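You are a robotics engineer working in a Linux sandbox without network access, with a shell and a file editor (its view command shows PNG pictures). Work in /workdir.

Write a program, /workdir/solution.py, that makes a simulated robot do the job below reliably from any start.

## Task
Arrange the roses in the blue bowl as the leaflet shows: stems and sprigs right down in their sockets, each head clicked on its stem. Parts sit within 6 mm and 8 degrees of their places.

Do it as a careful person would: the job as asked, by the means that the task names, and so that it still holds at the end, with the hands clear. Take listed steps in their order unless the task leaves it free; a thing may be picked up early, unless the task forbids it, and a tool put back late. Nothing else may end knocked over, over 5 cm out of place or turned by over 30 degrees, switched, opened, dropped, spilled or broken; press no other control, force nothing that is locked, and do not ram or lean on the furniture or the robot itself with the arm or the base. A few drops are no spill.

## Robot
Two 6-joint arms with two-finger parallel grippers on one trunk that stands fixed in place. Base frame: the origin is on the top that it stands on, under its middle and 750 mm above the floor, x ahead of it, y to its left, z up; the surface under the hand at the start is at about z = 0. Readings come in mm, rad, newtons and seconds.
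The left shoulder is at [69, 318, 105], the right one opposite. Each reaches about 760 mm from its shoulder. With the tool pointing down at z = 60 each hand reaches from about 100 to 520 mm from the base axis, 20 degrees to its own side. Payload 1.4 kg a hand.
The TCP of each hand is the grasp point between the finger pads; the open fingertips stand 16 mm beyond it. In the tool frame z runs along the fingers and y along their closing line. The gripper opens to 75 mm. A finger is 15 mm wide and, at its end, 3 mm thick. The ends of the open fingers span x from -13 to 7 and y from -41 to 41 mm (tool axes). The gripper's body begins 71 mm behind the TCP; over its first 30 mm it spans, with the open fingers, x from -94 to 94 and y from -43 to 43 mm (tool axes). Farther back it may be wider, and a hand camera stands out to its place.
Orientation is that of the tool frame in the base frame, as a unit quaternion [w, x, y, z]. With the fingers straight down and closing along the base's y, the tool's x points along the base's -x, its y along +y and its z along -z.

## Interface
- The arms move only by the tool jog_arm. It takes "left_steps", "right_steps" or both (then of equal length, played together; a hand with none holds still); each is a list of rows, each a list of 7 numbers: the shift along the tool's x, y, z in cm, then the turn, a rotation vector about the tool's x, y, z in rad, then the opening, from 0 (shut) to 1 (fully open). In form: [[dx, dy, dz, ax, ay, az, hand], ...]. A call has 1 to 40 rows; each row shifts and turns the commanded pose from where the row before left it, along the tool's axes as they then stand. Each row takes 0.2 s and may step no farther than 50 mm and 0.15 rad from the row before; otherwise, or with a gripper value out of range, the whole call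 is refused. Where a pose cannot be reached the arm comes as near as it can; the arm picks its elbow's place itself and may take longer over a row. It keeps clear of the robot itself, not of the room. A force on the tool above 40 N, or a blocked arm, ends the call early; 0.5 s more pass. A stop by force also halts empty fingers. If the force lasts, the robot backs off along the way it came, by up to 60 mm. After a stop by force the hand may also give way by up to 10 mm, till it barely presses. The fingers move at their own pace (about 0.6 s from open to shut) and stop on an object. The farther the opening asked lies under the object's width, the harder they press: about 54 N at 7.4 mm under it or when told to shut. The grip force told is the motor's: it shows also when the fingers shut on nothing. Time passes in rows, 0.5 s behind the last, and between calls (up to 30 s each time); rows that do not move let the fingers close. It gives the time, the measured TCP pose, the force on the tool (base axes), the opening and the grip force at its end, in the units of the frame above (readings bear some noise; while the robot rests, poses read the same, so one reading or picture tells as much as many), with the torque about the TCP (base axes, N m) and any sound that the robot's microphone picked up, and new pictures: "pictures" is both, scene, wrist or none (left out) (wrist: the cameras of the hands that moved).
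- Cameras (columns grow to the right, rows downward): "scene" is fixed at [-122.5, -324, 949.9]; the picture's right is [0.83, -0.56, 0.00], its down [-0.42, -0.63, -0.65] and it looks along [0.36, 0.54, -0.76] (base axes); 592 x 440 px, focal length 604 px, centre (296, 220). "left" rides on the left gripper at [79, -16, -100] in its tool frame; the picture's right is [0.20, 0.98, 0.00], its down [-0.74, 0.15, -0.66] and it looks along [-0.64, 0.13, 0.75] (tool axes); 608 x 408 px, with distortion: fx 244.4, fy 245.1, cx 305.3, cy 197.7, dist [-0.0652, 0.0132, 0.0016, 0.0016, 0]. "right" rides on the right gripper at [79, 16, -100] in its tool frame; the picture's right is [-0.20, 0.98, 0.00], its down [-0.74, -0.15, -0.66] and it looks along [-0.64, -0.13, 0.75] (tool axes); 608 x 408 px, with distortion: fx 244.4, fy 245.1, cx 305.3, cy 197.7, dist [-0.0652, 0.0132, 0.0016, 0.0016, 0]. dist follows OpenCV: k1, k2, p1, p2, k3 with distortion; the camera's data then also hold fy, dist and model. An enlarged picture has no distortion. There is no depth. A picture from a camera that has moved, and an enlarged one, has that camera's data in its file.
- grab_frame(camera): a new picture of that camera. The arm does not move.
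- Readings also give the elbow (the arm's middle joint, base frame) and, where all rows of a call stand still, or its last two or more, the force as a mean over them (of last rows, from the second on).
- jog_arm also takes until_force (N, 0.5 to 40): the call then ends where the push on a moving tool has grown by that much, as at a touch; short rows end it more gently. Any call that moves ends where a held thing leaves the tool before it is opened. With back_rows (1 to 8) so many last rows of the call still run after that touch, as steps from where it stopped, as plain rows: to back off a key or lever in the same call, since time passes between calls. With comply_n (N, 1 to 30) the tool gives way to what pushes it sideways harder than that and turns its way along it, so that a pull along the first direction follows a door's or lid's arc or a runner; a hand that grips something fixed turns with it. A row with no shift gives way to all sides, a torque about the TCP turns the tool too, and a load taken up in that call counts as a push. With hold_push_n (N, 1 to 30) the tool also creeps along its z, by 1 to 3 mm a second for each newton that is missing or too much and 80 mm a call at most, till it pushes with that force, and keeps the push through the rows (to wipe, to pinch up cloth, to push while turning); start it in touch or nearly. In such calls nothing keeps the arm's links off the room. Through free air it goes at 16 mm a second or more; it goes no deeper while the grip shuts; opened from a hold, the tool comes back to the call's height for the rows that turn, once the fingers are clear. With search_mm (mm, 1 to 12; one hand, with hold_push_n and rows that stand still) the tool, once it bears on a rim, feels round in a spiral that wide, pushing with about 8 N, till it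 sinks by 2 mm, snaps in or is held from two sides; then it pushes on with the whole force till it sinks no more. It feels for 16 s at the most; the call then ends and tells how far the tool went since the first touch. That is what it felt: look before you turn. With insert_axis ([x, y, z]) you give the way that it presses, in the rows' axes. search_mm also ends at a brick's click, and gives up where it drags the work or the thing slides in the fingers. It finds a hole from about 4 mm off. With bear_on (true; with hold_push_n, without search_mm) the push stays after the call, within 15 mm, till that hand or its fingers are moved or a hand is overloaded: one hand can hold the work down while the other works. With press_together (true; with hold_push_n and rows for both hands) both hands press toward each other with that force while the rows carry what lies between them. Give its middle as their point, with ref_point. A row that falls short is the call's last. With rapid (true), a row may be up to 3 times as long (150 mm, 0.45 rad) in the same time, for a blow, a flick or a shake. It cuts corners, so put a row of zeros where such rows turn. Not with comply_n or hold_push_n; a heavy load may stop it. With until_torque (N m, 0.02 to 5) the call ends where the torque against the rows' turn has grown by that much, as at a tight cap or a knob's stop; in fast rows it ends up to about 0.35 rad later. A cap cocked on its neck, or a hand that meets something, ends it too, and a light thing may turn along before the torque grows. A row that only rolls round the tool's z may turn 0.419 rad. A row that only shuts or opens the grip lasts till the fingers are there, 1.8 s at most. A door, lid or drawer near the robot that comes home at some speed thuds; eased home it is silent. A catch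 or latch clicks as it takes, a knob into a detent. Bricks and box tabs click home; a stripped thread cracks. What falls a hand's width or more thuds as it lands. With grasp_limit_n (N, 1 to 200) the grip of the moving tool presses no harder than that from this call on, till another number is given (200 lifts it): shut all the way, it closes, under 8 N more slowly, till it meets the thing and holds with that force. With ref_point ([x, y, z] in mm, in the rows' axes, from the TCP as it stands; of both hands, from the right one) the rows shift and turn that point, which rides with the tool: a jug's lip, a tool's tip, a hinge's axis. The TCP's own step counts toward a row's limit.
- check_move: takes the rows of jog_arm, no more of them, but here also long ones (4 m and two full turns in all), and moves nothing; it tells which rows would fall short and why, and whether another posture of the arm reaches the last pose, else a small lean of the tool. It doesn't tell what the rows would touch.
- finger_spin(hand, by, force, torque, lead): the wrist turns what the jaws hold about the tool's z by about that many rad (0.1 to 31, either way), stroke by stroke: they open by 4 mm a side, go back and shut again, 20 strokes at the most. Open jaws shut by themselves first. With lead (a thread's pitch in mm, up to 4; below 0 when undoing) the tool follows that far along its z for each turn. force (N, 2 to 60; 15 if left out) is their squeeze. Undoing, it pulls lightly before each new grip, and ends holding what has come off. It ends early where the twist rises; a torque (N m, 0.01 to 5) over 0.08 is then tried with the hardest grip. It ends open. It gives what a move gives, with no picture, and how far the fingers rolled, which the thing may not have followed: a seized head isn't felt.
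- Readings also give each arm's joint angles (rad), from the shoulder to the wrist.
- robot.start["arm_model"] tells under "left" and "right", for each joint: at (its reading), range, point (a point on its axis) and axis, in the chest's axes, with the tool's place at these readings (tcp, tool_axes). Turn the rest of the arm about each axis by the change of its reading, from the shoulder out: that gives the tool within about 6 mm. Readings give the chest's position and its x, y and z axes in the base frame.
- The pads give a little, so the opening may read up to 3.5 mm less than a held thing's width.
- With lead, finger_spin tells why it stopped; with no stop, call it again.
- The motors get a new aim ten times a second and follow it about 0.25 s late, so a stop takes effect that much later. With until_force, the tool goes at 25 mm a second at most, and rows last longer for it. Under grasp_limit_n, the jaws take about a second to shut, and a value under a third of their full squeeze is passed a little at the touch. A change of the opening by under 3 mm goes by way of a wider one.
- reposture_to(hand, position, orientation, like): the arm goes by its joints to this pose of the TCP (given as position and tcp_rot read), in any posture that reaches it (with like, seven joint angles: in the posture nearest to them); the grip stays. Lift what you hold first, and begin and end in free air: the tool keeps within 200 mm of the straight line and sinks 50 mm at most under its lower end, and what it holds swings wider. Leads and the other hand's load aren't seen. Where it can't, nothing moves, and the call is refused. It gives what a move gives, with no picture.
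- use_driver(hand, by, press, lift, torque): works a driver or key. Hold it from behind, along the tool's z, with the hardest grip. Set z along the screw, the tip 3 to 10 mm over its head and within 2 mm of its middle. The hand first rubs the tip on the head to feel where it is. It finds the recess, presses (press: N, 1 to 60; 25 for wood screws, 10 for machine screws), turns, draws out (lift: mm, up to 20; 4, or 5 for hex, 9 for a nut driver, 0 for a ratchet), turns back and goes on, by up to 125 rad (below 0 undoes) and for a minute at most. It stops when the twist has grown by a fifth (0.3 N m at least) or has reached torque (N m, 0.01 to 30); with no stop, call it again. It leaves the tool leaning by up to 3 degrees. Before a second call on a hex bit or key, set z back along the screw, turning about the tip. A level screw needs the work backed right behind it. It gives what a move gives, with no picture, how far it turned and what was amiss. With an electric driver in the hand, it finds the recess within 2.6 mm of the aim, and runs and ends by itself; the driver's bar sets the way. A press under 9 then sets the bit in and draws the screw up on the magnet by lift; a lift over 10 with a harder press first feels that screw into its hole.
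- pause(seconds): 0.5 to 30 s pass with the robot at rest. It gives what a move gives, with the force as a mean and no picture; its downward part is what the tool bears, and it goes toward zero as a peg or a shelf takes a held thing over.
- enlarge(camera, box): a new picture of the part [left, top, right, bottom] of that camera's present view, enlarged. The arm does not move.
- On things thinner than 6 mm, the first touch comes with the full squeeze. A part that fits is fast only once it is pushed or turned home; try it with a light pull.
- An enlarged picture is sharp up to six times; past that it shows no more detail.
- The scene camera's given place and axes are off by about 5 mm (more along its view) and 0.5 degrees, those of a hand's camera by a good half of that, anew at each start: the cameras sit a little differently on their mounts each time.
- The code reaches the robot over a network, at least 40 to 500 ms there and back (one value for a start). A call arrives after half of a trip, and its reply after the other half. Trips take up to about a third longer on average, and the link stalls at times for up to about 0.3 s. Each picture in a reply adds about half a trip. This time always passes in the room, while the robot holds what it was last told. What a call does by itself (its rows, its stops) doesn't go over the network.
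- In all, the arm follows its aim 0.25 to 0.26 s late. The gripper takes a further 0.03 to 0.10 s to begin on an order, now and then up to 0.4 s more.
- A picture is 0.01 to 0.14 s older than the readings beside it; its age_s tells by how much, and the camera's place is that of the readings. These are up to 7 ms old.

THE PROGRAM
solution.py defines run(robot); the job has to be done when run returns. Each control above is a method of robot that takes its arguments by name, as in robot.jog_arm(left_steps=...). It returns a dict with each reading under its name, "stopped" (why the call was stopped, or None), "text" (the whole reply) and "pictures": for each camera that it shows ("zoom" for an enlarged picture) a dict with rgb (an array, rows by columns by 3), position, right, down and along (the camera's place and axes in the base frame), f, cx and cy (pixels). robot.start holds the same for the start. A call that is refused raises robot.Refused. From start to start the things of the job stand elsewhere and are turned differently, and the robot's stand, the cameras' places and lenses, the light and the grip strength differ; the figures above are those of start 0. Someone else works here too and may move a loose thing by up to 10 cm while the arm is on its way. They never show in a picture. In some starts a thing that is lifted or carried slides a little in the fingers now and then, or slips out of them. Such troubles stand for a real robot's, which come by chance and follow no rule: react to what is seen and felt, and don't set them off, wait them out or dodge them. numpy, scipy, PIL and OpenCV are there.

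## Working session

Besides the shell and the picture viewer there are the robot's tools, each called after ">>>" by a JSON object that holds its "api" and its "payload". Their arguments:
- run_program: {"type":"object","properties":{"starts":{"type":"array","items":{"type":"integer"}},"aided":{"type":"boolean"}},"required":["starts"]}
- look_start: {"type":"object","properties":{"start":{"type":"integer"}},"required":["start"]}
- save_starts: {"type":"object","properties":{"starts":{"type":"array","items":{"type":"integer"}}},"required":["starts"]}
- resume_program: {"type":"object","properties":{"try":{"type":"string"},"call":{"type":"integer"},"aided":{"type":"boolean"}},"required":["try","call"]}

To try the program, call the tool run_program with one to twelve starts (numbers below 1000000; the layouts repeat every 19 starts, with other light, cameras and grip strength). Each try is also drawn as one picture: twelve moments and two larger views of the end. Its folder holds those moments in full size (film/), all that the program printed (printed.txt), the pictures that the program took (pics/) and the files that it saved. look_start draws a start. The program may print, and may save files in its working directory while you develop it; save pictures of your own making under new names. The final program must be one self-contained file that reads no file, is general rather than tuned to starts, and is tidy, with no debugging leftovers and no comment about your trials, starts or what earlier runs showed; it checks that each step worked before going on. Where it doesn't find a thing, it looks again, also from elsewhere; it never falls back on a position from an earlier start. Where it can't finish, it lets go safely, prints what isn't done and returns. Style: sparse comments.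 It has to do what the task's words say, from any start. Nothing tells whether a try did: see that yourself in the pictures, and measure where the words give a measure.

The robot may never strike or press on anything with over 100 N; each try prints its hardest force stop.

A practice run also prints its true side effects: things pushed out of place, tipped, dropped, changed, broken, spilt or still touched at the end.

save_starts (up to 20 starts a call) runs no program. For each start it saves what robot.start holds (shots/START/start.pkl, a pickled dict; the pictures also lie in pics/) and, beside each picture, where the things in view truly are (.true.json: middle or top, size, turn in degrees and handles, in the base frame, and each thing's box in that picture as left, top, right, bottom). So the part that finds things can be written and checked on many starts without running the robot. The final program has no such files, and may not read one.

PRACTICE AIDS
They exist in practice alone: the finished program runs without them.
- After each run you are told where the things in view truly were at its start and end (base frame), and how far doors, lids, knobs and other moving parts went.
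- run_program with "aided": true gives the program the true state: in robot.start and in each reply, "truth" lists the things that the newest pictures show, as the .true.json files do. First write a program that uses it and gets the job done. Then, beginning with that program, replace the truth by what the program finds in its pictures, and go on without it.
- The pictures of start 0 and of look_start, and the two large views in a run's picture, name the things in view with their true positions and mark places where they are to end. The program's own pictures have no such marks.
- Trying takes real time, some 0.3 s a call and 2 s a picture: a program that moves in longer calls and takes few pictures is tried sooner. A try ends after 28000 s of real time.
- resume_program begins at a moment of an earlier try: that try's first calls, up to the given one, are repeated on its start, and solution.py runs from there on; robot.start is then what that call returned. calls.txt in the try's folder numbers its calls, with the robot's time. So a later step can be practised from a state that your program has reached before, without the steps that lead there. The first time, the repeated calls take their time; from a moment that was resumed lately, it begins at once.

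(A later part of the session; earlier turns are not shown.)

```bash
cd /workdir && wc -l src/*.py && cat build.sh && cat src/a_base.py src/b_arm.py
```

```text
  152 src/a_base.py
  260 src/b_arm.py
  372 src/c_view.py
  195 src/d_plan.py
  217 src/e_find.py
  701 src/f_job.py
 1897 total
#!/bin/sh
cd /workdir; cat src/[a-z]_*.py > main.py; grep -v '#dev$' main.py > final.py
"""Arranges the roses in the blue bowl. One hand sets each part while the other hand's camera watches from the side.

Lengths are in mm. A part is a line: its foot and the unit axis from its foot to its top.
"""
from collections import Counter, namedtuple
from functools import cached_property
from itertools import permutations, product

import cv2
import numpy as np
from scipy.ndimage import gaussian_filter1d, map_coordinates, maximum_filter
from scipy.optimize import least_squares
from scipy.spatial.transform import Rotation

cv2.setNumThreads(1)
norm = np.linalg.norm
DEG = np.pi / 180
EX, EY, UP = np.eye(3)


class Trouble(Exception):
    pass


# ---------------------------------------------------------------- geometry

def vec(*x):
    return np.array(x, float)


def unit(v):
    return v / (norm(v, axis=-1, keepdims=True) + 1e-12)


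def dot(a, b):
    return np.sum(a * b, axis=-1)


def across(v, axis):
    return v - dot(v, axis)[..., None] * axis


def angle(a, b):
    return np.arccos(np.clip(dot(unit(a), unit(b)), -1, 1))


def normals(axis):
    u = unit(np.cross(axis, UP if abs(axis[2]) < .9 else EX))
    return u, np.cross(axis, u)


def rot(w):
    w = np.asarray(w, float)
    return Rotation.from_rotvec(w.reshape(-1, 3)).as_matrix().reshape(w.shape + (3,))


def rotvec(R):
    return Rotation.from_matrix(R.reshape(-1, 3, 3)).as_rotvec().reshape(R.shape[:-1])


def turn_onto(a, b):
    return unit(np.cross(a, b)) * angle(a, b)


def frame(R=np.eye(3), p=np.zeros(3)):
    T = np.zeros(np.broadcast_shapes(np.shape(R)[:-2], np.shape(p)[:-1]) + (4, 4))
    T[..., :3, :3], T[..., :3, 3], T[..., 3, 3] = R, p, 1
    return T


def inverse(T):
    R = np.swapaxes(T[..., :3, :3], -1, -2)
    return frame(R, -(R @ T[..., :3, 3:])[..., 0])


def apply(T, p):
    return p @ np.swapaxes(T[..., :3, :3], -1, -2) + (T[:3, 3] if T.ndim == 2 else T[:, None, :3, 3])


def screw(shift, turn=np.zeros(3), pivot=np.zeros(3)):
    R = rot(turn)
    return frame(R, pivot - R @ pivot + shift)


def heading(a):
    return np.stack([np.cos(a), np.sin(a), 0 * a], -1)


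class Line(namedtuple('Line', 'foot axis')):
    def at(self, s):
        return self.foot + np.multiply.outer(s, self.axis)

    def moved(self, T):
        return Line(apply(T, self.foot), T[:3, :3] @ self.axis)

    def slid(self, s):
        return Line(self.at(s), self.axis)

    def gap(self, p):
        return norm(across(p - self.foot, self.axis), axis=-1)


def capsule(a, b, radius):
    return np.r_[a, b, radius]


def moved_capsules(T, capsules):
    return np.c_[apply(T, capsules[:, :3]), apply(T, capsules[:, 3:6]), capsules[:, 6]]


def beads(capsules):
    """Spheres that fill the capsules: centres and radii."""
    rows = np.concatenate([np.linspace(np.r_[c[:3], c[6]], c[3:], int(np.ceil(norm(c[3:6] - c[:3]) / (5 + c[6]))) + 1) for c in capsules])
    return rows[:, :3], rows[:, 3]


def capsule_gaps(points, capsules):
    """Distances from points (..., 3) to the skins of capsules (n, 7), as (..., n)."""
    points, capsules = np.float32(points), np.float32(capsules)
    a, u = capsules[:, :3], capsules[:, 3:6] - capsules[:, :3]
    uu = dot(u, u) + 1e-6
    along = points @ u.T - dot(a, u)
    t = np.clip(along / uu, 0, 1)
    square = dot(points, points)[..., None] - 2 * points @ a.T + dot(a, a) - 2 * t * along + t * t * uu
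    return np.sqrt(np.maximum(square, 0)) - capsules[:, 6]


def hits(starts, sights, capsules):
    """How far along each line of sight each capsule is met, as (lines, capsules); inf where it is missed."""
    length = norm(capsules[:, 3:6] - capsules[:, :3], axis=1)
    u = unit(capsules[:, 3:6] - capsules[:, :3])
    w, sight = starts[..., None, :] - capsules[:, :3], sights[:, None]
    k = dot(sight, u)
    t = np.clip((dot(w, u) - k * dot(w, sight)) / np.maximum(1 - k * k, 1e-6), 0, length)
    near = t[..., None] * u - w
    s = dot(near, sight)
    return np.where((norm(near - s[..., None] * sight, axis=2) < capsules[:, 6]) & (s > 0), s, np.inf)


def screened(points, eye, capsules):
    """Which of the capsules stand between the eye and each point, as (points, capsules)."""
    return hits(points, unit(eye - points), capsules) < norm(eye - points, axis=1)[:, None]


def widened(capsules, by):
    return capsules + np.r_[np.zeros(6), by]


def sphere(count):
    """Directions spread evenly, from straight up to straight down."""
    z = np.linspace(1, -1, count)
    return heading(np.arange(count) * 2.39996) * np.sqrt(1 - z * z)[:, None] + np.outer(z, UP)


# ---------------------------------------------------------------- arms

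class Arm:
    """One arm. Joint angles count from the square posture; 'true' poses come from a calibration by its camera."""

    JOINTS = [0, 1, 3, 4, 5, 6]
    SQUARE = vec(0, 0, 90, 0, 90, 0) * DEG
    AXES = np.array([UP, EY, EY, EY, -UP, EX])
    # joint zeros, sag of the three pitch joints, shift and turn of the base, shift and turn of the camera
    SPREAD = np.r_[vec(1, 1.2, 1.5, 3, 2.5, 3.5, .6, .6, .3) * DEG, 8, 8, 4, vec(.4, .4, .8) * DEG, 2, 2, 2, [.35 * DEG] * 3]
    STIFFNESS = vec(80, 80, 80, 10, 10, 10) * 1e3  # N mm / rad
    WIGGLE = .012 * vec(1, 1, -1, 1, 1, 1)
    # a finger in slices, in the tool frame: z, least x, greatest x, half its thickness
    FINGER = ((13, -10, 4, 3), (7, -14, 3, 4), (-1, -21, 2, 5), (-11, -29, 1, 6.5), (-23, -38, -2, 9), (-38, -52, -5, 12), (-57, -85, -7, 14))

    def __init__(self, robot, name):
        self.robot, self.name = robot, name
        model = robot.start['arm_model'][name]
        at, limits, points, axes = (np.array(model[k], float)[self.JOINTS] for k in ('at', 'range', 'point', 'axis'))
        chest = np.array(robot.start['chest position'])
        T, self.pivots, self.sign = np.eye(4), np.zeros((6, 3)), np.ones(6)
        for i in range(6):
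            self.pivots[i] = apply(T, points[i] + chest)
            self.sign[i] = np.sign(T[:3, :3] @ axes[i] @ self.AXES[i])
            T = T @ screw(0, unit(axes[i]) * (self.SQUARE[i] - at[i]), points[i] + chest)
        self.tool = frame(np.array([-UP, EY, EX]).T, apply(T, model['tcp'] + chest))
        self.pivots[:, 1] = self.tool[1, 3] = self.pivots[0, 1]
        self.pivots[4:, 2] = self.pivots[3, 2]
        self.limits = np.sort((limits - self.SQUARE[:, None]) * self.sign[:, None], axis=1)
        self.limits[2, 0], self.limits[4] = -1.05, (-1.48, 1.48)  # short of a straight elbow and a locked wrist
        self.params, self.fixes = np.zeros(len(self.SPREAD)), []
        self.read(robot.start)
        self.mount = inverse(self.fk(self.q)) @ picture_pose(robot.start['pictures'][name])
        self.aim, self.opening, self.heard = self.q, 75., ''
        self.held = self.mate = self.way_out = None

    def read(self, reply):
        q = (np.array(reply[self.name + '_joint angles'])[self.JOINTS] - self.SQUARE) * self.sign
        spots = self.fk(q + np.r_[np.zeros((1, 6)), 1e-5 * np.eye(6)])[:, :3, 3]
        self.q = q + np.linalg.pinv((spots[1:] - spots[0]).T / 1e-5) @ (reply[self.name + '_position'] - spots[0])
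        self.width = reply[self.name + '_gripper_width']
        self.force = np.array(reply[self.name + '_wrist_force'])

    def links(self, q):
        T, out = np.eye(4), []
        for i, (axis, pivot) in enumerate(zip(self.AXES, self.pivots)):
            K = np.cross(np.eye(3), axis)
            a = q[..., i, None, None]
            R = np.eye(3) + np.sin(a) * K + (1 - np.cos(a)) * (K @ K)
            T = T @ frame(R, pivot - R @ pivot)
            out.append(T)
        return out

    def fk(self, q):
        return self.links(q)[-1] @ self.tool

    def ik(self, T):
        """Joint angles for tool poses; NaN where the arm is too short."""
        base, shoulder, elbow, wrist, cross = self.pivots[:5]
        D = T @ inverse(self.tool)
        w = D[..., :3, :3] @ cross + D[..., :3, 3] - base
        yaw = np.arctan2(w[..., 1], w[..., 0])
        R = rot(-np.multiply.outer(yaw, UP)) @ D[..., :3, :3]
        pitch = np.arctan2(-R[..., 2, 0], R[..., 0, 0])
        pitch = np.where(pitch < -2, pitch + 2 * np.pi, pitch)
        x = np.hypot(w[..., 0], w[..., 1]) + base[0] - shoulder[0] - (cross - wrist)[0] * np.cos(pitch)
        z = w[..., 2] + base[2] - shoulder[2] + (cross - wrist)[0] * np.sin(pitch)
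        upper, fore = norm(elbow - shoulder), norm(wrist - elbow)
        with np.errstate(invalid='ignore'):
            bend = np.arccos((x * x + z * z - upper ** 2 - fore ** 2) / (2 * upper * fore))
        lift = np.arctan2(x, z) - np.arctan2(fore * np.sin(bend), upper + fore * np.cos(bend))
        bend = bend - np.arctan2((wrist - elbow)[0], (wrist - elbow)[2])
        side = -np.arcsin(np.clip(R[..., 1, 0], -1, 1))
        return np.stack([yaw, lift, bend, pitch - lift - bend, side, np.arctan2(-R[..., 1, 2], R[..., 1, 1])], -1)

    def margin(self, q):
        """How far the joints are from their limits and the wrist from the base's axis, in rad."""
        room = np.minimum(q - self.limits[:, 0], self.limits[:, 1] - q).min(-1)
        slant, spans = np.cumsum(q[..., 1:4], -1), np.diff(self.pivots[1:5], axis=0)
        ahead = np.cos(slant) @ spans[:, 0] + np.sin(slant) @ spans[:, 2]
        return np.nan_to_num(np.minimum(room, (ahead + 5) / 250), nan=-1)

    def bent(self, q, p):
        slant = np.cumsum(q[..., 1:4], -1)
        lever = np.stack([np.sin(slant[..., 0]), np.cos(slant[..., 1] - .24), np.cos(slant[..., 2])], -1)
        extra = np.zeros(np.broadcast_shapes(q.shape, p[..., :6].shape))
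        extra[..., 1:4] = p[..., 6:9] * lever
        return q + p[..., :6] + extra

    def stand(self, p):
        R = rot(p[..., 12:15])
        return frame(R, self.pivots[0] - R @ self.pivots[0] + p[..., 9:12])

    def true_pose(self, q, p=None):
        p = self.params if p is None else p
        return self.stand(p) @ self.fk(self.bent(q, p))

    def true_mount(self, p=None):
        p = self.params if p is None else p
        return self.mount @ frame(rot(p[..., 18:21]), p[..., 15:18])

    def joints_for(self, T):
        goal = self.ik(inverse(self.stand(self.params)) @ T)
        q = goal - self.params[:6]
        for _ in range(2):
            q = q + goal - self.bent(q, self.params)
        return q

    @property
    def pose(self):
        return self.true_pose(self.q)

    @property
    def camera(self):
        return self.pose @ self.true_mount()

    @property
    def carried(self):
        return self.held.moved(self.pose)

    def shows(self, poses, point):
        """Whether a point lies well inside the camera's picture at these tool poses."""
        c = (inverse(poses @ self.true_mount()) @ np.r_[point, 1])[..., :3]
        return (abs(c[..., 0]) < c[..., 2]) & (abs(c[..., 1]) < .73 * c[..., 2])

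    def learn(self, camera, pivot, covariance):
        """Adds a measured camera pose (covariance of shift and turn about pivot) and fits the calibration anew."""
        self.fixes.append((self.q, camera, pivot, covariance + np.diag(vec(*[.35] * 3, *[.12 * DEG] * 3) ** 2)))
        del self.fixes[10:-30]
        self.calibrate()

    def calibrate(self):
        q, cameras, pivots, covariances = (np.array(x) for x in zip(*self.fixes))
        weights = np.linalg.inv(np.linalg.cholesky(covariances))
        n = len(self.SPREAD)
        for _ in range(3):
            p = self.params + np.r_[np.zeros((1, n)), 1e-3 * np.diag(self.SPREAD)]
            E = self.true_pose(q, p[:, None]) @ self.true_mount(p[:, None]) @ inverse(cameras)
            shift = (E[..., :3, :3] @ pivots[..., None])[..., 0] + E[..., :3, 3] - pivots
            r = (weights @ np.concatenate([shift, rotvec(E[..., :3, :3])], -1)[..., None])[..., 0]
            r = r / np.sqrt(1 + dot(r[0], r[0]) / 40)[:, None] ** (len(q) > 3)
            r = np.c_[r.reshape(n + 1, -1), p / self.SPREAD]
            self.params = self.params - np.linalg.lstsq((r[1:] - r[0]).T / 1e-3, r[0], rcond=None)[0] * self.SPREAD

    def shape(self, opening):
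        """Capsules round the links in the square posture: [(link, capsules)], the fingers first."""
        base, shoulder, elbow, wrist = self.pivots[:4]
        lens = self.mount[:3, 3] + vec(3, 0, -10)
        fingers = [capsule(vec(a, y, z), vec(b, y, z), r) for z, a, b, r in self.FINGER for y in vec(1, -1) * (opening / 2 + r)]
        hand = [capsule(vec(-80, y, -78), vec(-14, y, -78), 20) for y in (-22, 22)]
        hand += [capsule(vec(-44, 0, -105), vec(-44, 0, -170), 31), capsule(vec(-10, 0, -122), lens, 8), capsule(lens, lens, 19)]
        joint = [capsule(vec(-85, 0, -166), vec(-112, 0, -166), 35), capsule(vec(-44, 0, -205), vec(-44, 0, -240), 37)]
        stand = [capsule(base + vec(x, -85, -22), base + vec(x, 85, -22), 25) for x in (-18, 18)] + [capsule(base, base + 44 * UP, 58)]
        fingers, hand, joint = (moved_capsules(self.tool, np.array(c)) for c in (fingers, hand, joint))
        return [(5, fingers), (5, hand), (3, joint), (2, capsule(elbow + 30 * UP, wrist, 40)[None]),
                (1, capsule(shoulder, elbow, 42)[None]), (6, np.array(stand))]

    def frames(self, q, true=True):
        p = self.params * true
        stand = self.stand(p)
        return [stand @ T for T in self.links(self.bent(q, p))] + [stand]

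    def body(self, q=None, opening=None, true=True):
        frames = self.frames(self.q if q is None else q, true)
        return np.concatenate([moved_capsules(frames[i], c) for i, c in self.shape(self.width if opening is None else opening)])

    def rows(self, path):
        T = self.fk(np.array([self.aim, *path]))
        D = inverse(T[:-1]) @ T[1:]
        return {self.name + '_steps': np.c_[D[:, :3, 3] / 10, rotvec(D[:, :3, :3]), np.full(len(D), self.opening / 75)].tolist()}

    def play(self, path, **options):
        """Commands joint angles, one set a row."""
        for k in range(0, len(path), 40):
            chunk = path[k:k + 40]
            reply = self.robot.jog_arm(**self.rows(chunk), **options)
            self.read(reply)
            self.mate.read(reply)
            self.heard += ' ' + str(reply.get('heard', ''))
            self.aim = chunk[-1]
            if reply['stopped'] or 'out of reach' in reply['text']:
                self.aim = self.q
                raise Trouble('the %s arm was stopped: %s' % (self.name, reply['stopped'] or 'out of reach'))

    def can_play(self, path):
        text = self.robot.check_move(**self.rows(path[:40]))['text']
        LOG('check', self.name, text[:300], self.aim, path[-1]) if 'every row is in reach' not in text else 0  #dev
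        return 'fall short' not in text

    def between(self, a, b, pace=1.):
        T = self.fk(a + np.linspace(0, 1, 9)[:, None] * (b - a))
        D = inverse(T[:-1]) @ T[1:]
        size = max(norm(D[:, :3, 3], axis=1).max() / 45, norm(rotvec(D[:, :3, :3]), axis=1).max() / .135)
        n = int(8 * size / pace) + 1
        return list(a + np.arange(1, n + 1)[:, None] / n * (b - a))

    def straight(self, T, step):
        """Joint angles along a straight line from the commanded pose to T."""
        start = self.true_pose(self.aim)
        shift, turn = T[:3, 3] - start[:3, 3], rotvec(T[:3, :3] @ start[:3, :3].T)
        n = int(max(norm(shift) / step, norm(turn) / .08)) + 1
        u = np.arange(1, n + 1)[:, None] / n
        path = self.joints_for(frame(rot(turn * u) @ start[:3, :3], start[:3, 3] + shift * u))
        if self.margin(path).min() < 0:
            raise Trouble('the %s arm cannot reach along the way' % self.name)
        return list(path)

    def bearing(self, q, point, force):
        """The command under which the soft arm, held up at q, presses with this force at this point."""
        T = self.true_pose(q + np.r_[np.zeros((1, 6)), 1e-5 * np.eye(6)])
        spots = apply(T @ inverse(T[0]), point[None])[:, 0]
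        return q + (spots[1:] - spots[0]) / 1e-5 @ force / self.STIFFNESS

    def wiggle(self, q, size=1., rows=6):
        """Rows that shake the joints out of their friction, so that they come to rest on q."""
        return [q + size * self.WIGGLE * (-1) ** k * (1 - k / rows) for k in range(rows)] + [q]

    def follow(self, way):
        """Goes through way points in joint angles, as far as the robot finds them in reach."""
        path = [q for a, b in zip([self.aim] + way, way) for q in self.between(a, b, .6 if self.held else .8) + [b]]
        for k in range(0, len(path), 40):
            if not self.can_play(path[k:]):
                return False
            self.play(path[k:k + 40])
        return True

    def back_out(self):
        """Leaves a tight place by the straight way that it came."""
        goal, self.way_out = self.way_out, None
        if goal is not None:
            self.play(self.straight(self.true_pose(goal), 10))

    def shift(self, by, step=10):
        self.play(self.straight(screw(by) @ self.true_pose(self.aim), step))

    def settle(self, T, tolerance=.9):
        """Goes straight to a pose and comes to rest on it."""
        for _ in range(2):
            self.play(self.straight(T, 12)[:-1] + self.wiggle(self.joints_for(T)))
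            self.aim, miss = self.q, norm(self.pose[:3, 3] - T[:3, 3])
            if miss < tolerance:
                break
        LOG('settle', self.name, _, self.pose[:3, 3] - T[:3, 3]) if miss > 1.5 else 0  #dev
        if miss > 6:
            raise Trouble('something is in the way of the %s hand' % self.name)

    def approach(self, T, touch):
        """Goes straight to a pose in a tight place; with touch, down till the fingertips or the load bear lightly."""
        if not self.can_play(self.straight(T, 12)):
            raise Trouble('the %s arm cannot get there' % self.name)
        self.way_out = self.aim
        self.settle(screw(12 * touch * UP) @ T, 1.5)
        if touch:
            self.shift(-15 * UP, 4)

    def grip(self, opening, **options):
        self.opening = float(np.clip(opening, 0, 75))
        self.play([self.aim], **options)
```

```bash
cd /workdir && cat src/c_view.py src/d_plan.py
```

```text
# ---------------------------------------------------------------- pictures

def picture_pose(picture):
    R = Rotation.from_matrix(np.c_[picture['right'], picture['down'], picture['along']]).as_matrix()
    return frame(R, picture['position'])


class View:
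    """An undistorted picture with its camera's true pose, and maps of the colours that matter."""

    def __init__(self, picture, pose, gains=1.):
        self.rgb, self.f, self.pose, self.gains = picture['rgb'], picture['f'], pose, gains
        self.centre = vec(picture['cx'], picture['cy']) - .5
        self.size = vec(*self.rgb.shape[1::-1])
        self.screens, self.bodies, self.arm = MAST, MAST, None

    @property
    def eye(self):
        return self.pose[:3, 3]

    def pixel(self, points, pose=None):
        pose = self.pose if pose is None else pose
        c = (points - pose[:3, 3]) @ pose[:3, :3]
        return self.f * c[..., :2] / np.maximum(c[..., 2:], 1) + self.centre

    def scale(self, points):
        return self.f / np.maximum((points - self.eye) @ self.pose[:3, 2], 1)

    def ray(self, pixels):
        xy = (pixels - self.centre) / self.f
        return unit(xy @ self.pose[:3, :2].T + self.pose[:3, 2])

    def on_level(self, pixels, z):
        d = self.ray(pixels)
        return self.eye + d * ((z - self.eye[2]) / d[..., 2])[..., None]

    def contains(self, pixels, border=2):
        return np.all((pixels > border) & (pixels < self.size - 1 - border), axis=-1)

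    def sees(self, points):
        return self.contains(self.pixel(points)) & ~screened(points, self.eye, self.screens).any(1)

    def open_range(self, screens):
        """For each pixel, how far one sees before one of the screens comes."""
        u, v = np.meshgrid(*(np.arange(2.5, n + 2.5, 6) for n in self.size))
        reach = hits(self.eye, self.ray(np.c_[u.ravel(), v.ravel()]), screens).min(1).reshape(u.shape)
        return np.float32(reach).repeat(6, 0).repeat(6, 1)

    def sample(self, image, pixels):
        return map_coordinates(image, [pixels[..., 1], pixels[..., 0]], order=1, mode='nearest')

    @cached_property
    def planes(self):
        r, g, b = cv2.split(cv2.GaussianBlur(self.rgb.astype(np.float32), (0, 0), .6) * np.float32(self.gains))
        return r, g, b, r + g + b + 30

    @cached_property
    def red(self):
        r, g, b, total = self.planes
        return np.clip((r - np.maximum(g, b)) / total * 4 - .3, 0, 1)

    @cached_property
    def green(self):
        r, g, b, total = self.planes
        return np.clip((g - np.maximum(r, b)) / total * 7, 0, 1)

    @cached_property
    def blue(self):
        r, g, b, total = self.planes
        return np.clip((b - r) / total * 5 - .2, 0, 1)

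    @cached_property
    def white(self):
        r, g, b, total = self.planes
        return np.minimum(np.minimum(r, g), b) / 160

    @cached_property
    def light(self):
        return np.log(self.planes[3])

    @cached_property
    def crimson(self):
        r, g, b, total = self.planes
        return np.clip((r - np.maximum(g, b)) / total * 8 - 1.7, 0, 1)

    @cached_property
    def wood(self):
        r, g, b, total = self.planes
        return np.clip(np.minimum(r - g, g - b) / total * 30 - .3, 0, 1)

    @cached_property
    def stalk(self):
        r, g, b, total = self.planes
        valley = cv2.morphologyEx(self.light, cv2.MORPH_BLACKHAT, np.ones((19, 19), np.uint8))
        teal = cv2.dilate(cv2.blur(np.minimum(g, b) - r - abs(g - b) / 2, (5, 5)) / total, np.ones((9, 9), np.uint8))
        return np.clip(cv2.dilate(np.minimum(self.green, valley), np.ones((3, 3), np.uint8)) * 3 - .2 - 20 * np.maximum(teal - .025, 0), 0, 1)

    @cached_property
    def bloom(self):
        r, g, b, total = (cv2.GaussianBlur(plane, (0, 0), 1.5) for plane in self.planes)
        return np.clip(np.minimum((g - np.maximum(r, b)) / total / .012, self.grain / .1 - .5), 0, 1)

    @cached_property
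    def grain(self):
        return cv2.GaussianBlur(abs(self.light - cv2.GaussianBlur(self.light, (0, 0), 2)), (0, 0), 2)

    @cached_property
    def pale(self):
        r, g, b, total = (cv2.GaussianBlur(plane, (0, 0), 1) for plane in self.planes)
        cool, leafy = (b - r) / total, (2 * g - r - b) / total
        tests = [(.02 - cool) / .012, (cool + .075) / .025, (.05 - abs(leafy)) / .02, self.grain / .03 - .3]
        return np.clip(np.min(tests, axis=0), 0, 1)

    def edges(self, points, outward, tangents, maps, reach, least=.12):
        """Looks along each outline point's normal, reach mm either way, for the fall of its colour map."""
        at = self.pixel(points)
        n = unit((self.pixel(points + .1 * tangents) - at)[:, ::-1] * [1, -1])
        n *= np.sign(dot(n, self.pixel(points + .1 * outward) - at))[:, None]
        span = max(reach * np.median(self.scale(points)), 2)
        step = max(.5, span / 20)
        offsets = np.arange(-span - 3 * step, span + 3.1 * step, step)
        probes = at[:, None] + offsets[:, None] * n[:, None]
        profile = np.zeros(probes.shape[:2])
        for name in set(maps):
            profile[maps == name] = self.sample(getattr(self, name), probes[maps == name])
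        blur = max(.8, span / 8) / step
        fall = -2.5 * blur * gaussian_filter1d(profile, blur, axis=1, order=1, mode='nearest')
        k = np.argmax((fall * np.exp(-.5 * (offsets / span) ** 2))[:, 1:-1], 1) + 1
        a, b, c = (fall[np.arange(len(k)), k + j] for j in (-1, 0, 1))
        d = offsets[k] + step * np.clip((a - c) / (2 * np.minimum(a - 2 * b + c, -1e-9)), -1, 1)
        good = (b > least) & (abs(d) < span) & self.contains(at, span / 2 + 2)
        return at + n * d[:, None], n, good * np.clip(b / .4, 0, 1)


# ---------------------------------------------------------------- the bowl

Socket = namedtuple('Socket', 'colour line radius bore')
BOARD_Z, RIM_Z, RIM_OUT, RIM_IN = 8., 78.6, 62., 57.8
BOWL_MIDDLE = vec(0, 0, 85)


def bowl_sockets():
    """The sockets in the bowl's own frame; each line starts at the mouth and points out of it."""
    rings = (('red', 16.2, 96.8, 12, 6.08, 3.85, 0), ('white', 42., 93.8, 30, 6.45, 4.1, 60), ('green', 44.9, 93.8, 30, 5.15, 3.1, 0))
    return [Socket(colour, Line(out * spread + z * UP, out * np.sin(lean * DEG) + UP * np.cos(lean * DEG)), radius, bore)
            for colour, spread, z, lean, radius, bore, first in rings for out in heading((first + vec(0, 120, 240)) * DEG)]


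SOCKETS = bowl_sockets()
TUBES = np.array([capsule(s.line.at(-2), s.line.at(-40), s.radius + .7) for s in SOCKETS])


def bowl_outline(eye):
    """The visible edges of the bowl, in its own frame: points, outward normals, tangents and colour maps."""
    pieces = []

    def add(points, outward, tangents, colour, keep, tube=-1):
        n = len(points)
        pieces.append([np.broadcast_to(x, (n, 3))[keep] for x in (points, outward, tangents)]
                      + [np.full(n, x)[keep] for x in (colour, tube)])

    def over_rim(points):
        sight = unit(eye - points)
        return norm((points + sight * ((RIM_Z - points[:, 2:]) / sight[:, 2:]))[:, :2], axis=1)

    out = heading(np.arange(0, 360, 4) * DEG)
    along = np.cross(UP, out)
    sight = unit(eye - out * RIM_OUT - RIM_Z * UP)
    add(out * RIM_OUT + RIM_Z * UP, out, along, 'blue', dot(sight, out) < .45 * abs(sight[:, 2]))
    add(out * RIM_IN + RIM_Z * UP, -out, along, 'blue', (dot(sight, out) > 0) & (sight[:, 2] > .1))
    foot = out * 45.7 + 11.4 * UP
    add(foot, out, along, 'blue', (over_rim(foot) > RIM_OUT + 6) & (dot(eye - foot, out) > 0))
    ring = heading(np.arange(16) * np.pi / 8)[:, :2]
    for i, (colour, line, radius, bore) in enumerate(SOCKETS):
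        out = ring @ normals(line.axis)
        along, sight = np.cross(line.axis, out), unit(eye - line.foot)
        top = sight @ line.axis
        add(line.foot + out * radius, out, along, colour, (out @ sight < 0) & (top > -.05), i)
        add(line.foot + out * bore, -out, along, 'light', (out @ sight > 0) & (top > .4), i)
        toward = across(eye - line.foot, line.axis)
        k = min(radius / norm(toward), 1)
        for sign in (1, -1):
            side = sign * np.cross(line.axis, unit(toward)) * np.sqrt(1 - k * k) + unit(toward) * k
            points = line.at(-np.linspace(2, 23, 8)) + side * radius
            add(points, side, line.axis, colour, ((points[:, 2] > RIM_Z) | (over_rim(points) < RIM_IN - 1)) & (top < .95), i)
    points, outward, tangents, maps, tube = (np.concatenate(x) for x in zip(*pieces))
    keep = ~(screened(points, eye, TUBES) & (tube[:, None] != np.arange(9))).any(1)
    return points[keep], outward[keep], tangents[keep], maps[keep]


def placed_outline(view, bowl):
    points, outward, tangents, maps = bowl_outline(apply(inverse(bowl), view.eye))
    return apply(bowl, points), outward @ bowl[:3, :3].T, tangents @ bowl[:3, :3].T, maps


def match_bowl(view, bowl, reach):
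    """The picture shift that lays the bowl's outline best on its colours, and its score."""
    points, outward, _, maps = placed_outline(view, bowl)
    scale = view.scale(apply(bowl, BOWL_MIDDLE))
    shrink = min(1, .8 / scale)
    n = int(reach * scale * shrink) + 1
    score = np.zeros((2 * n + 1, 2 * n + 1), np.float32)
    for name, weight in (('red', 1), ('green', 1), ('blue', 1), ('white', .7)):
        image = np.pad(cv2.resize(getattr(view, name), None, fx=shrink, fy=shrink, interpolation=cv2.INTER_AREA), 2 * n, 'edge')
        image = cv2.GaussianBlur(image, (0, 0), .8)
        for sign in (1, -1):
            at = (view.pixel((points - 2 * sign * outward)[maps == name]) + .5) * shrink + n
            for x, y in np.clip(at, 0, vec(*image.shape[::-1]) - 2 * n - 1).astype(int):
                score += sign * weight * image[y:y + 2 * n + 1, x:x + 2 * n + 1]
    return score.max(), (vec(*np.unravel_index(score.argmax(), score.shape)[::-1]) - n) / shrink


def swing_to_bowl(view, bowl, reach):
    """Turns a roughly known camera till the bowl lies where the picture shows it."""
    middle, start, tries = apply(bowl, BOWL_MIDDLE), view.pose, []
    sight = unit(middle - view.eye)
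    for roll in (-.09, -.045, 0, .045, .09):
        for nearer in (-12, 0, 12):
            view.pose = screw(sight * nearer, sight * roll, start[:3, 3]) @ start
            tries.append((*match_bowl(view, bowl, reach), view.pose))
    _, shift, view.pose = max(tries, key=lambda t: t[0])
    at = view.pixel(middle)
    view.pose = screw(0, turn_onto(view.ray(at + shift), view.ray(at)), view.eye) @ view.pose


def blue_spots(view):
    """Places on the table that may be the bowl's middle, the bluest first."""
    x, y = np.meshgrid(np.arange(100, 620, 4.), np.arange(-450, 500, 4.))
    grid = np.stack([x, y, np.full(x.shape, 65.)], -1)
    pixels = view.pixel(grid)
    blue = (view.sample(view.blue, pixels) > .6) * view.contains(pixels).astype(np.float32)
    score = cv2.GaussianBlur(blue, (0, 0), 11)
    peaks = (score == maximum_filter(score, 15)) & (score > .04)
    return grid[peaks][np.argsort(-score[peaks])[:4]] + 20 * UP


def place_bowl(view, spot):
    """The upright pose near a spot in which the bowl best matches the view."""
    bowl = frame(p=spot * [1, 1, 0])
    for reach, turns in ((36, range(0, 120, 12)), (6, range(-8, 9, 2))):
        tries = [bowl @ frame(rot(UP * turn * DEG)) for turn in turns]
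        (_, shift), bowl = max(((match_bowl(view, b, reach), b) for b in tries), key=lambda t: t[0][0])
        middle = apply(bowl, BOWL_MIDDLE)
        bowl = screw(view.on_level(view.pixel(middle) + shift, middle[2]) - middle) @ bowl
    return bowl


def register(view, bowl, reaches=(2.5, 1.5, 1), spread=(3, 1.5)):
    """Moves the view's pose till the bowl's edges fit. Gives its covariance about the bowl's middle, or None."""
    middle, start = apply(bowl, BOWL_MIDDLE), view.pose
    prior = np.diag(np.repeat([spread[0], spread[1] * DEG], 3) ** -2.)
    x = np.zeros(6)
    for reach in reaches:
        outline = placed_outline(view, bowl)
        seen = view.sees(outline[0])
        if seen.sum() < 40:
            view.pose = start
            return None
        points, outward, tangents, maps = (a[seen] for a in outline)
        found, n, strength = view.edges(points, outward, tangents, maps, reach)
        scale = view.scale(points)
        for _ in range(3):
            r = np.array([dot(view.pixel(points, screw(y[:3], y[3:], middle) @ start) - found, n) / scale
                          for y in x + np.r_[np.zeros((1, 6)), 1e-4 * np.eye(6)]])
            J, r = (r[1:] - r[0]).T / 1e-4, r[0]
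            w = strength / (1 + (r / (reach / 4)) ** 2) / .6 ** 2
            information = J.T @ (J * w[:, None]) + prior
            x = x - np.linalg.solve(information, J.T @ (w * r) + prior @ x)
        view.pose = screw(x[:3], x[3:], middle) @ start
    fits = (strength > 0) & (abs(r) < np.maximum(.35, .8 / scale))
    if fits.mean() < .5 or fits.sum() < 40:
        view.pose = start
        return None
    return np.linalg.inv(information - .99 * prior)


def white_balance(view, bowl):
    """Gains that make the white sockets white."""
    lines = [s.line.moved(bowl) for s in SOCKETS if s.colour == 'white']
    pixels = view.pixel(np.concatenate([line.at(-np.arange(11.)) + 6 * unit(across(view.eye - line.foot, line.axis)) for line in lines]))
    colours = np.stack([view.sample(plane, pixels) for plane in view.planes[:3]], 1) / view.gains + 1
    return np.clip(1 / np.median(colours / colours.mean(1, keepdims=True), axis=0), .92, 1.08)


# ---------------------------------------------------------------- rods

def trace_rod(view, line, radius, span, reach, colour='green', swing=None):
    """Finds a rod near the line, between two distances along it.

    Gives a mark (distance along, side direction, offset that way, error) for each end of the stretch seen, or none.
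    """
    s = np.linspace(*span, 25)
    points = line.at(s)
    side = unit(np.cross(line.axis, view.eye - line.foot))
    seen = view.sees(points)
    if seen.sum() < 6:
        return []
    s, points = s[seen], points[seen]
    step = .25
    offsets = np.arange(-reach - radius - 2, reach + radius + 2.01, step)
    strip = view.sample(getattr(view, colour), view.pixel(points[:, None] + offsets[:, None] * side))
    blur = max(.35, .8 / np.median(view.scale(points))) / step
    slope = 2.5 * blur * gaussian_filter1d(strip, blur, axis=1, order=1, mode='nearest')
    k = int(round(radius / step))
    left, right = np.clip(slope[:, :-2 * k], -.2, .4), np.clip(-slope[:, 2 * k:], -.2, .4)
    ridge, middles = (left + right) / 2 + np.minimum(left, right) / 2, offsets[k:-k]
    u = (s - s.mean()) / (s[-1] - s[0])
    swing = min(2 * reach, (swing or .2) * (s[-1] - s[0]))
    swings = np.arange(-swing, swing + .01, 2 * step)
    index = np.arange(len(middles))[:, None, None] + np.rint(swings[:, None] * u / step).astype(int)
    score = ridge[np.arange(len(s)), np.clip(index, 0, len(middles) - 1)].mean(2)
    liked = score * (1 - .3 * (middles[:, None] / reach) ** 2 - .15 * (swings / swing) ** 2)
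    i, j = np.unravel_index(liked.argmax(), liked.shape)
    if score[i, j] < .15:
        return []
    middle = points + np.outer(middles[i] + swings[j] * u, side)
    signs, u2 = np.repeat([1., -1.], len(s)), np.tile(u, 2)
    outward = np.outer(signs, side)
    skin = np.tile(middle, (2, 1)) + outward * radius
    found, n, strength = view.edges(skin, outward, line.axis, np.full(len(skin), colour), .9)
    at = view.pixel(skin)
    r = dot(found - at, n) / dot(view.pixel(skin + side) - at, n)
    J, x = np.c_[np.ones(len(r)), u2, signs], np.zeros(3)
    for _ in range(4):
        w = strength / (1 + ((r - J @ x) / .2) ** 2)
        x = np.linalg.solve(J.T @ (J * w[:, None]) + np.diag([.1, .05, 1]), J.T @ (w * r))
    if min(w[signs > 0].sum(), w[signs < 0].sum()) < .15 * len(s):
        return []
    return [(s[e], side, middles[i] + x[0] + (swings[j] + x[1]) * u[e], .15) for e in (0, -1)]


def bend_line(line, marks, pivot, spread, tilt, slide):
    """The likeliest line, given marks (distance along, direction, offset, error) and its spreads at the pivot."""
    u, v = normals(line.axis)
    rows, values = list(np.diag(1 / vec(spread, spread, tilt, tilt, slide))), [0] * 5
    for s, side, offset, error in marks:
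        rows.append(np.r_[np.kron([1, s - pivot], [side @ u, side @ v]), side @ line.axis] / error)
        values.append(offset / error)
    a, b, c, d, e = np.linalg.lstsq(np.array(rows), np.array(values), rcond=None)[0]
    axis = unit(line.axis + c * u + d * v)
    return Line(line.at(pivot + e) + a * u + b * v - pivot * axis, axis)


def aligned(view, line, marks):
    """The line as this one view's marks would have it."""
    return bend_line(line, marks, np.mean([m[0] for m in marks]), 10, .1 if len(marks) > 1 else 1e-3, 1e-3)


def end_mark(view, line, seen, s, way, reach, radius, colour='green', width=1., error=.4):
    """A mark for the end at s of the rod that shows along the line 'seen'; radius is that of a flat end."""
    sight = unit(line.at(s) - view.eye)
    overhang = way * radius * abs(sight @ line.axis) / norm(np.cross(sight, line.axis))
    t = rod_end(view, seen, s + overhang, way, reach, colour, width)
    if t is None:
        return []
    direction = unit(across(line.axis, sight))
    return [(s, direction, (seen.at(t - overhang) - line.at(s)) @ direction, error)]


def rod_end(view, line, s, way, reach, colour='green', width=1.):
    """Where, within reach of s, the rod ends in that way (+1 or -1) along the line; None if no end shows."""
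    t = s + way * np.arange(-reach - 2, reach + 2.01, .25)
    side = unit(np.cross(line.axis, view.eye - line.foot))
    points = line.at(t)
    if view.sees(points[::4]).mean() < .6:
        return None
    profile = view.sample(getattr(view, colour), view.pixel(points[:, None] + np.outer([-width, 0, width], side))).mean(1)
    fall = -7.5 * gaussian_filter1d(profile, 3, order=1, mode='nearest') * view.contains(view.pixel(points))
    k = np.argmax(fall * (1 - .4 * ((t - s) / (reach + 2)) ** 2))
    return t[k] if fall[k] > .15 and abs(t[k] - s) <= reach else None


# ---------------------------------------------------------------- parts and room to move

class Kind(namedtuple('Kind', 'name length radius grip width depth retreat shape')):
    """radius: of its green shaft; grip: where along it the fingers like to hold it, and its width there; depth: how far
    it slides onto its seat; retreat: how far the hand then draws back; shape: capsules (from, to, radius)."""

    def girth(self, s):
        return self.width if s > self.grip - 18 else 2 * self.radius


STEM = Kind('stem', 122, 3, 95, 6, 28.6, 52, ((3, 119, 3),))
SPRIG = Kind('sprig', 120, 2.25, 106, 32, 28.6, 52, ((2, 95, 2.5), (104, 104, 16)))
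RED = Kind('red head', 44, 5.5, 28, 49, 9, 38, ((5, 12, 6), (27, 27, 24)))
WHITE = RED._replace(name='white head')
HEADS = (RED, WHITE)
FOLDED, PARKED = vec(-.45, .25, 1.2, 0, 0), vec(0, -.15, 1.1, 0, 0)
LEVERS = vec(450, 450, 350, 240, 170, 110)
MAST = np.array([capsule(vec(0, 0, 10), vec(0, 0, 60), 52), capsule(vec(0, 0, 90), vec(-190, 0, 630), 38)])


class Part:
    def __init__(self, kind, line, doubt=.06):
        self.kind, self.line, self.doubt = kind, line, doubt  # doubt: of its axis, in rad

    @property
    def upright(self):
        return self.line.axis[2] > .75

    @property
    def spot(self):
        return self.line.at(self.kind.grip)

    @property
    def bottom(self):
        return min(self.line.at(s)[2] - r for a, b, r in self.kind.shape for s in (a, b))

    def capsules(self):
        return np.array([capsule(self.line.at(a), self.line.at(b), r) for a, b, r in self.kind.shape])

    def moved(self, T):
        return Part(self.kind, self.line.moved(T), self.doubt)


class Room:
    """What an arm must keep clear of. Outside the surveyed box there may be low things, and the leaflet stands behind it."""

    def __init__(self, capsules, box, floor=BOARD_Z):
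        self.capsules, self.guard, self.box, self.floor = np.concatenate([MAST, *capsules]), MAST, box, floor

    def add_arm(self, arm, q=None, opening=None):
        """The robot guards itself by the poses that it reads, so these count as well as the true ones."""
        self.capsules = np.r_[self.capsules, widened(arm.body(q, opening), 8)]
        self.guard = np.r_[self.guard, widened(arm.body(q, opening, False), 5)]

    def gaps(self, centres):
        x, y, z = np.moveaxis(centres, -1, 0)
        (_, right), (far, left) = self.box
        beside = np.maximum(np.minimum(y - right, left - y), z - 110)
        behind = far + .42 * z - x
        return np.minimum.reduce([capsule_gaps(centres, self.capsules).min(-1), z - self.floor, beside, behind])

    def clearance(self, arm, q, opening, held=None):
        """The least gap for each set of joint angles; all but the fingers and the held part need 6 mm more."""
        frames, read, shape = arm.frames(q), arm.links(q), arm.shape(opening)
        groups = [(i, c, 6 * (k > 0)) for k, (i, c) in enumerate(shape[:4])]
        if held:
            groups.append((5, moved_capsules(arm.tool, held.capsules()), 0))
        elbow = shape[4][1][:, 3:6]
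        gaps = [capsule_gaps(apply(read[1], elbow)[:, 0], self.guard).min(-1) - 48]
        for link, capsules, spare in groups:
            centres, radii = beads(capsules)
            guard = np.r_[self.guard, widened(shape[5][1], 6)]
            gap = np.minimum(self.gaps(apply(frames[link], centres)), capsule_gaps(apply(read[link], centres), guard).min(-1))
            if link == 5:
                gap = np.minimum(gap, capsule_gaps(apply(inverse(read[1]) @ read[5], centres), shape[4][1])[..., 0])
            gaps.append((gap - radii - spare).min(1))
        return np.min(gaps, axis=0)

    def rate(self, arm, poses, shifts, opening, held=None):
        """How good each tool pose is, together with its shifted copies: above 0 is feasible."""
        q = np.array([arm.joints_for(frame(p=shift) @ poses) for shift in shifts])
        score = np.minimum(arm.margin(q).min(0) * 100 - 4, 20)
        for joints in q:
            alive = score > 0
            if alive.any():
                score[alive] = np.minimum(score[alive], self.clearance(arm, joints[alive], opening, held))
        return score

    def route(self, arm, goal, random):
        """Way points in joint angles from the arm's place to the goal, or None. Two trees grow toward each other."""
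        opening, ends = max(arm.width, arm.opening), np.array([arm.q, goal])
        gaps, margin = self.clearance(arm, ends, opening, arm.held), min(arm.margin(ends).min() - .01, .1)
        if not gaps[1] > 0:
            LOG('route ends', arm.name, gaps, goal)  #dev
            return None

        def advance(a, b, spare):
            n = int(norm((b - a) * LEVERS) / 14) + 1
            path = a + np.arange(1, n + 1)[:, None] / n * (b - a)
            wanted = np.minimum(spare, (gaps - 2.5 + norm((path[:, None] - ends) * LEVERS, axis=2) * spare / 250).min(1))
            for k in range(0, n, 12):
                free = (self.clearance(arm, path[k:k + 12], opening, arm.held) >= wanted[k:k + 12]) & (arm.margin(path[k:k + 12]) > margin)
                if not free.all():
                    return (path[k + free.argmin() - 2] if k + free.argmin() > 1 else None), False
            return b, True

        def grow(tree, target, spare):
            way = min(tree, key=lambda w: norm((w[-1] - target) * LEVERS))
            q, arrived = advance(way[-1], target, spare)
            if q is not None:
                tree.append(way + [q])
            return q, arrived

        trees, lift = ([[ends[0]]], [[ends[1]]]), vec(0, -1, 0, 0, 0, 0)
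        for k in range(600):
            spare, side = (18 if k < 300 else 8), k % 2
            target = ends[side] + lift * .12 * (k // 2)
            if k > 9:
                near = trees[side][random.integers(len(trees[side]))][-1]
                target = near + (random.normal(0, 1, 6) + lift * .7) * random.uniform(20, 130) / LEVERS
            target = np.clip(target, arm.limits[:, 0] + margin + .01, arm.limits[:, 1] - margin - .01)
            q, _ = grow(trees[side], target, spare)
            if q is not None and grow(trees[1 - side], q, spare)[1]:
                way, short = trees[0][-1] + trees[1][-1][-2::-1], []
                while len(way) > 1:
                    way = way[next((i for i in range(len(way) - 1, 1, -1) if advance(way[0], way[i], spare)[1]), 1):]
                    short.append(way[0])
                LOG('route', arm.name, gaps, k, len(short)) if k > 9 else 0  #dev
                return short
        LOG('no route', arm.name, gaps, ends)  #dev
        return None


def hand_poses(line, s, tilt, count=24):
    """Tool poses all round a part, with the TCP at s and the fingers tilted from the way to its foot."""
    e = heading(np.arange(count) * 2 * np.pi / count)[:, :2] @ normals(line.axis)
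    x = e * np.cos(tilt) - line.axis * np.sin(tilt)
    z = -e * np.sin(tilt) - line.axis * np.cos(tilt)
    return frame(np.stack([x, np.cross(z, x), z], -1), line.at(s))


def holding(held, line):
    """Tool poses all round a line that lay the held line on it."""
    turns = rot(np.outer(np.arange(36) * 10 * DEG, line.axis)) @ np.c_[(*normals(line.axis), line.axis)]
    return frame(turns, line.foot) @ inverse(frame(np.c_[(*normals(held.axis), held.axis)], held.foot))


def aimed_poses(arm, eyes, target, wide):
    """Tool poses, many for each place of the camera, that show the target beside or, unless wide, between the fingers."""
    sight, lens = unit(target - eyes), inverse(arm.true_mount())
    down = unit(across(UP, sight))
    spots = [vec(x, -.35, 1) for x in (-.25, 0, .25)]
    if not wide:
        spots += [vec(x, -.4, 1) for x in (-.6, .6)] + [apply(lens, z * UP) for z in (20, 0, -20)]
    turns = np.array([rot(UP * roll) @ rot(turn_onto(spot, UP)) for roll in (-1.5, -1, -.6, -.2, .2, .6, 1, 1.5) for spot in spots])
    R = np.stack([np.cross(down, sight), down, sight], -1)
    return frame(R[:, None] @ turns, eyes[:, None]) @ lens


def viewpoint(arm, target, room, quality, wide=False):
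    """The joint angles from which the arm's camera has the best view of the target, and how good that is."""
    a, e, d = (g.ravel() for g in np.meshgrid(np.arange(0, 360, 10) * DEG, vec(-12, -3, 6, 15, 25, 37, 50, 62, 75) * DEG, [170, 230, 290, 350]))
    eyes = target + (heading(a) * np.cos(e)[:, None] + np.outer(np.sin(e), UP)) * d[:, None]
    eyes = eyes[(room.gaps(eyes) > 35) & (norm(eyes - arm.pivots[1], axis=1) < 580)]
    worth = quality(eyes)
    order = np.argsort(-worth)
    best = (-np.inf, None)
    for k in range(0, len(order), 24):
        batch = order[k:k + 24]
        if worth[batch[0]] <= best[0] + .1:
            break
        q = arm.joints_for(aimed_poses(arm, eyes[batch], target, wide))
        score = worth[batch, None] + np.minimum(arm.margin(q) - .25, 0) - .04 * abs(q - arm.q).sum(-1)
        score = np.where(arm.margin(q) > .06, score, -np.inf)
        rows, columns = np.indices(score.shape)[0, :, :6].ravel(), np.argsort(-score, axis=1)[:, :6].ravel()
        alive = score[rows, columns] > best[0]
        q, score = q[rows, columns][alive], score[rows, columns][alive]
        if len(q):
            folded = np.c_[q[:, :1], np.tile(FOLDED, (len(q), 1))]
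            gap = np.min([room.clearance(arm, q + u * (folded - q), 75) + 80 * u for u in (0, .12, .3, .6)], axis=0)
            score = np.where(gap > 14, score + np.minimum(gap - 35, 0) / 40, -np.inf)
            if score.max() > best[0]:
                best = score.max(), q[score.argmax()]
    return best


def openness(eyes, points, blockers, greens):
    """For each eye, the share of the points that it sees, less a part for those with something green behind them."""
    count = len(eyes)
    eyes, points = (x.reshape(-1, 3) for x in np.broadcast_arrays(eyes[:, None], points))
    seen = ~screened(points, eyes, blockers).any(1)
    muddled = screened(points, 2 * points - eyes, greens).any(1)
    return (seen * (1 - .5 * muddled)).reshape(count, -1).mean(1)
```

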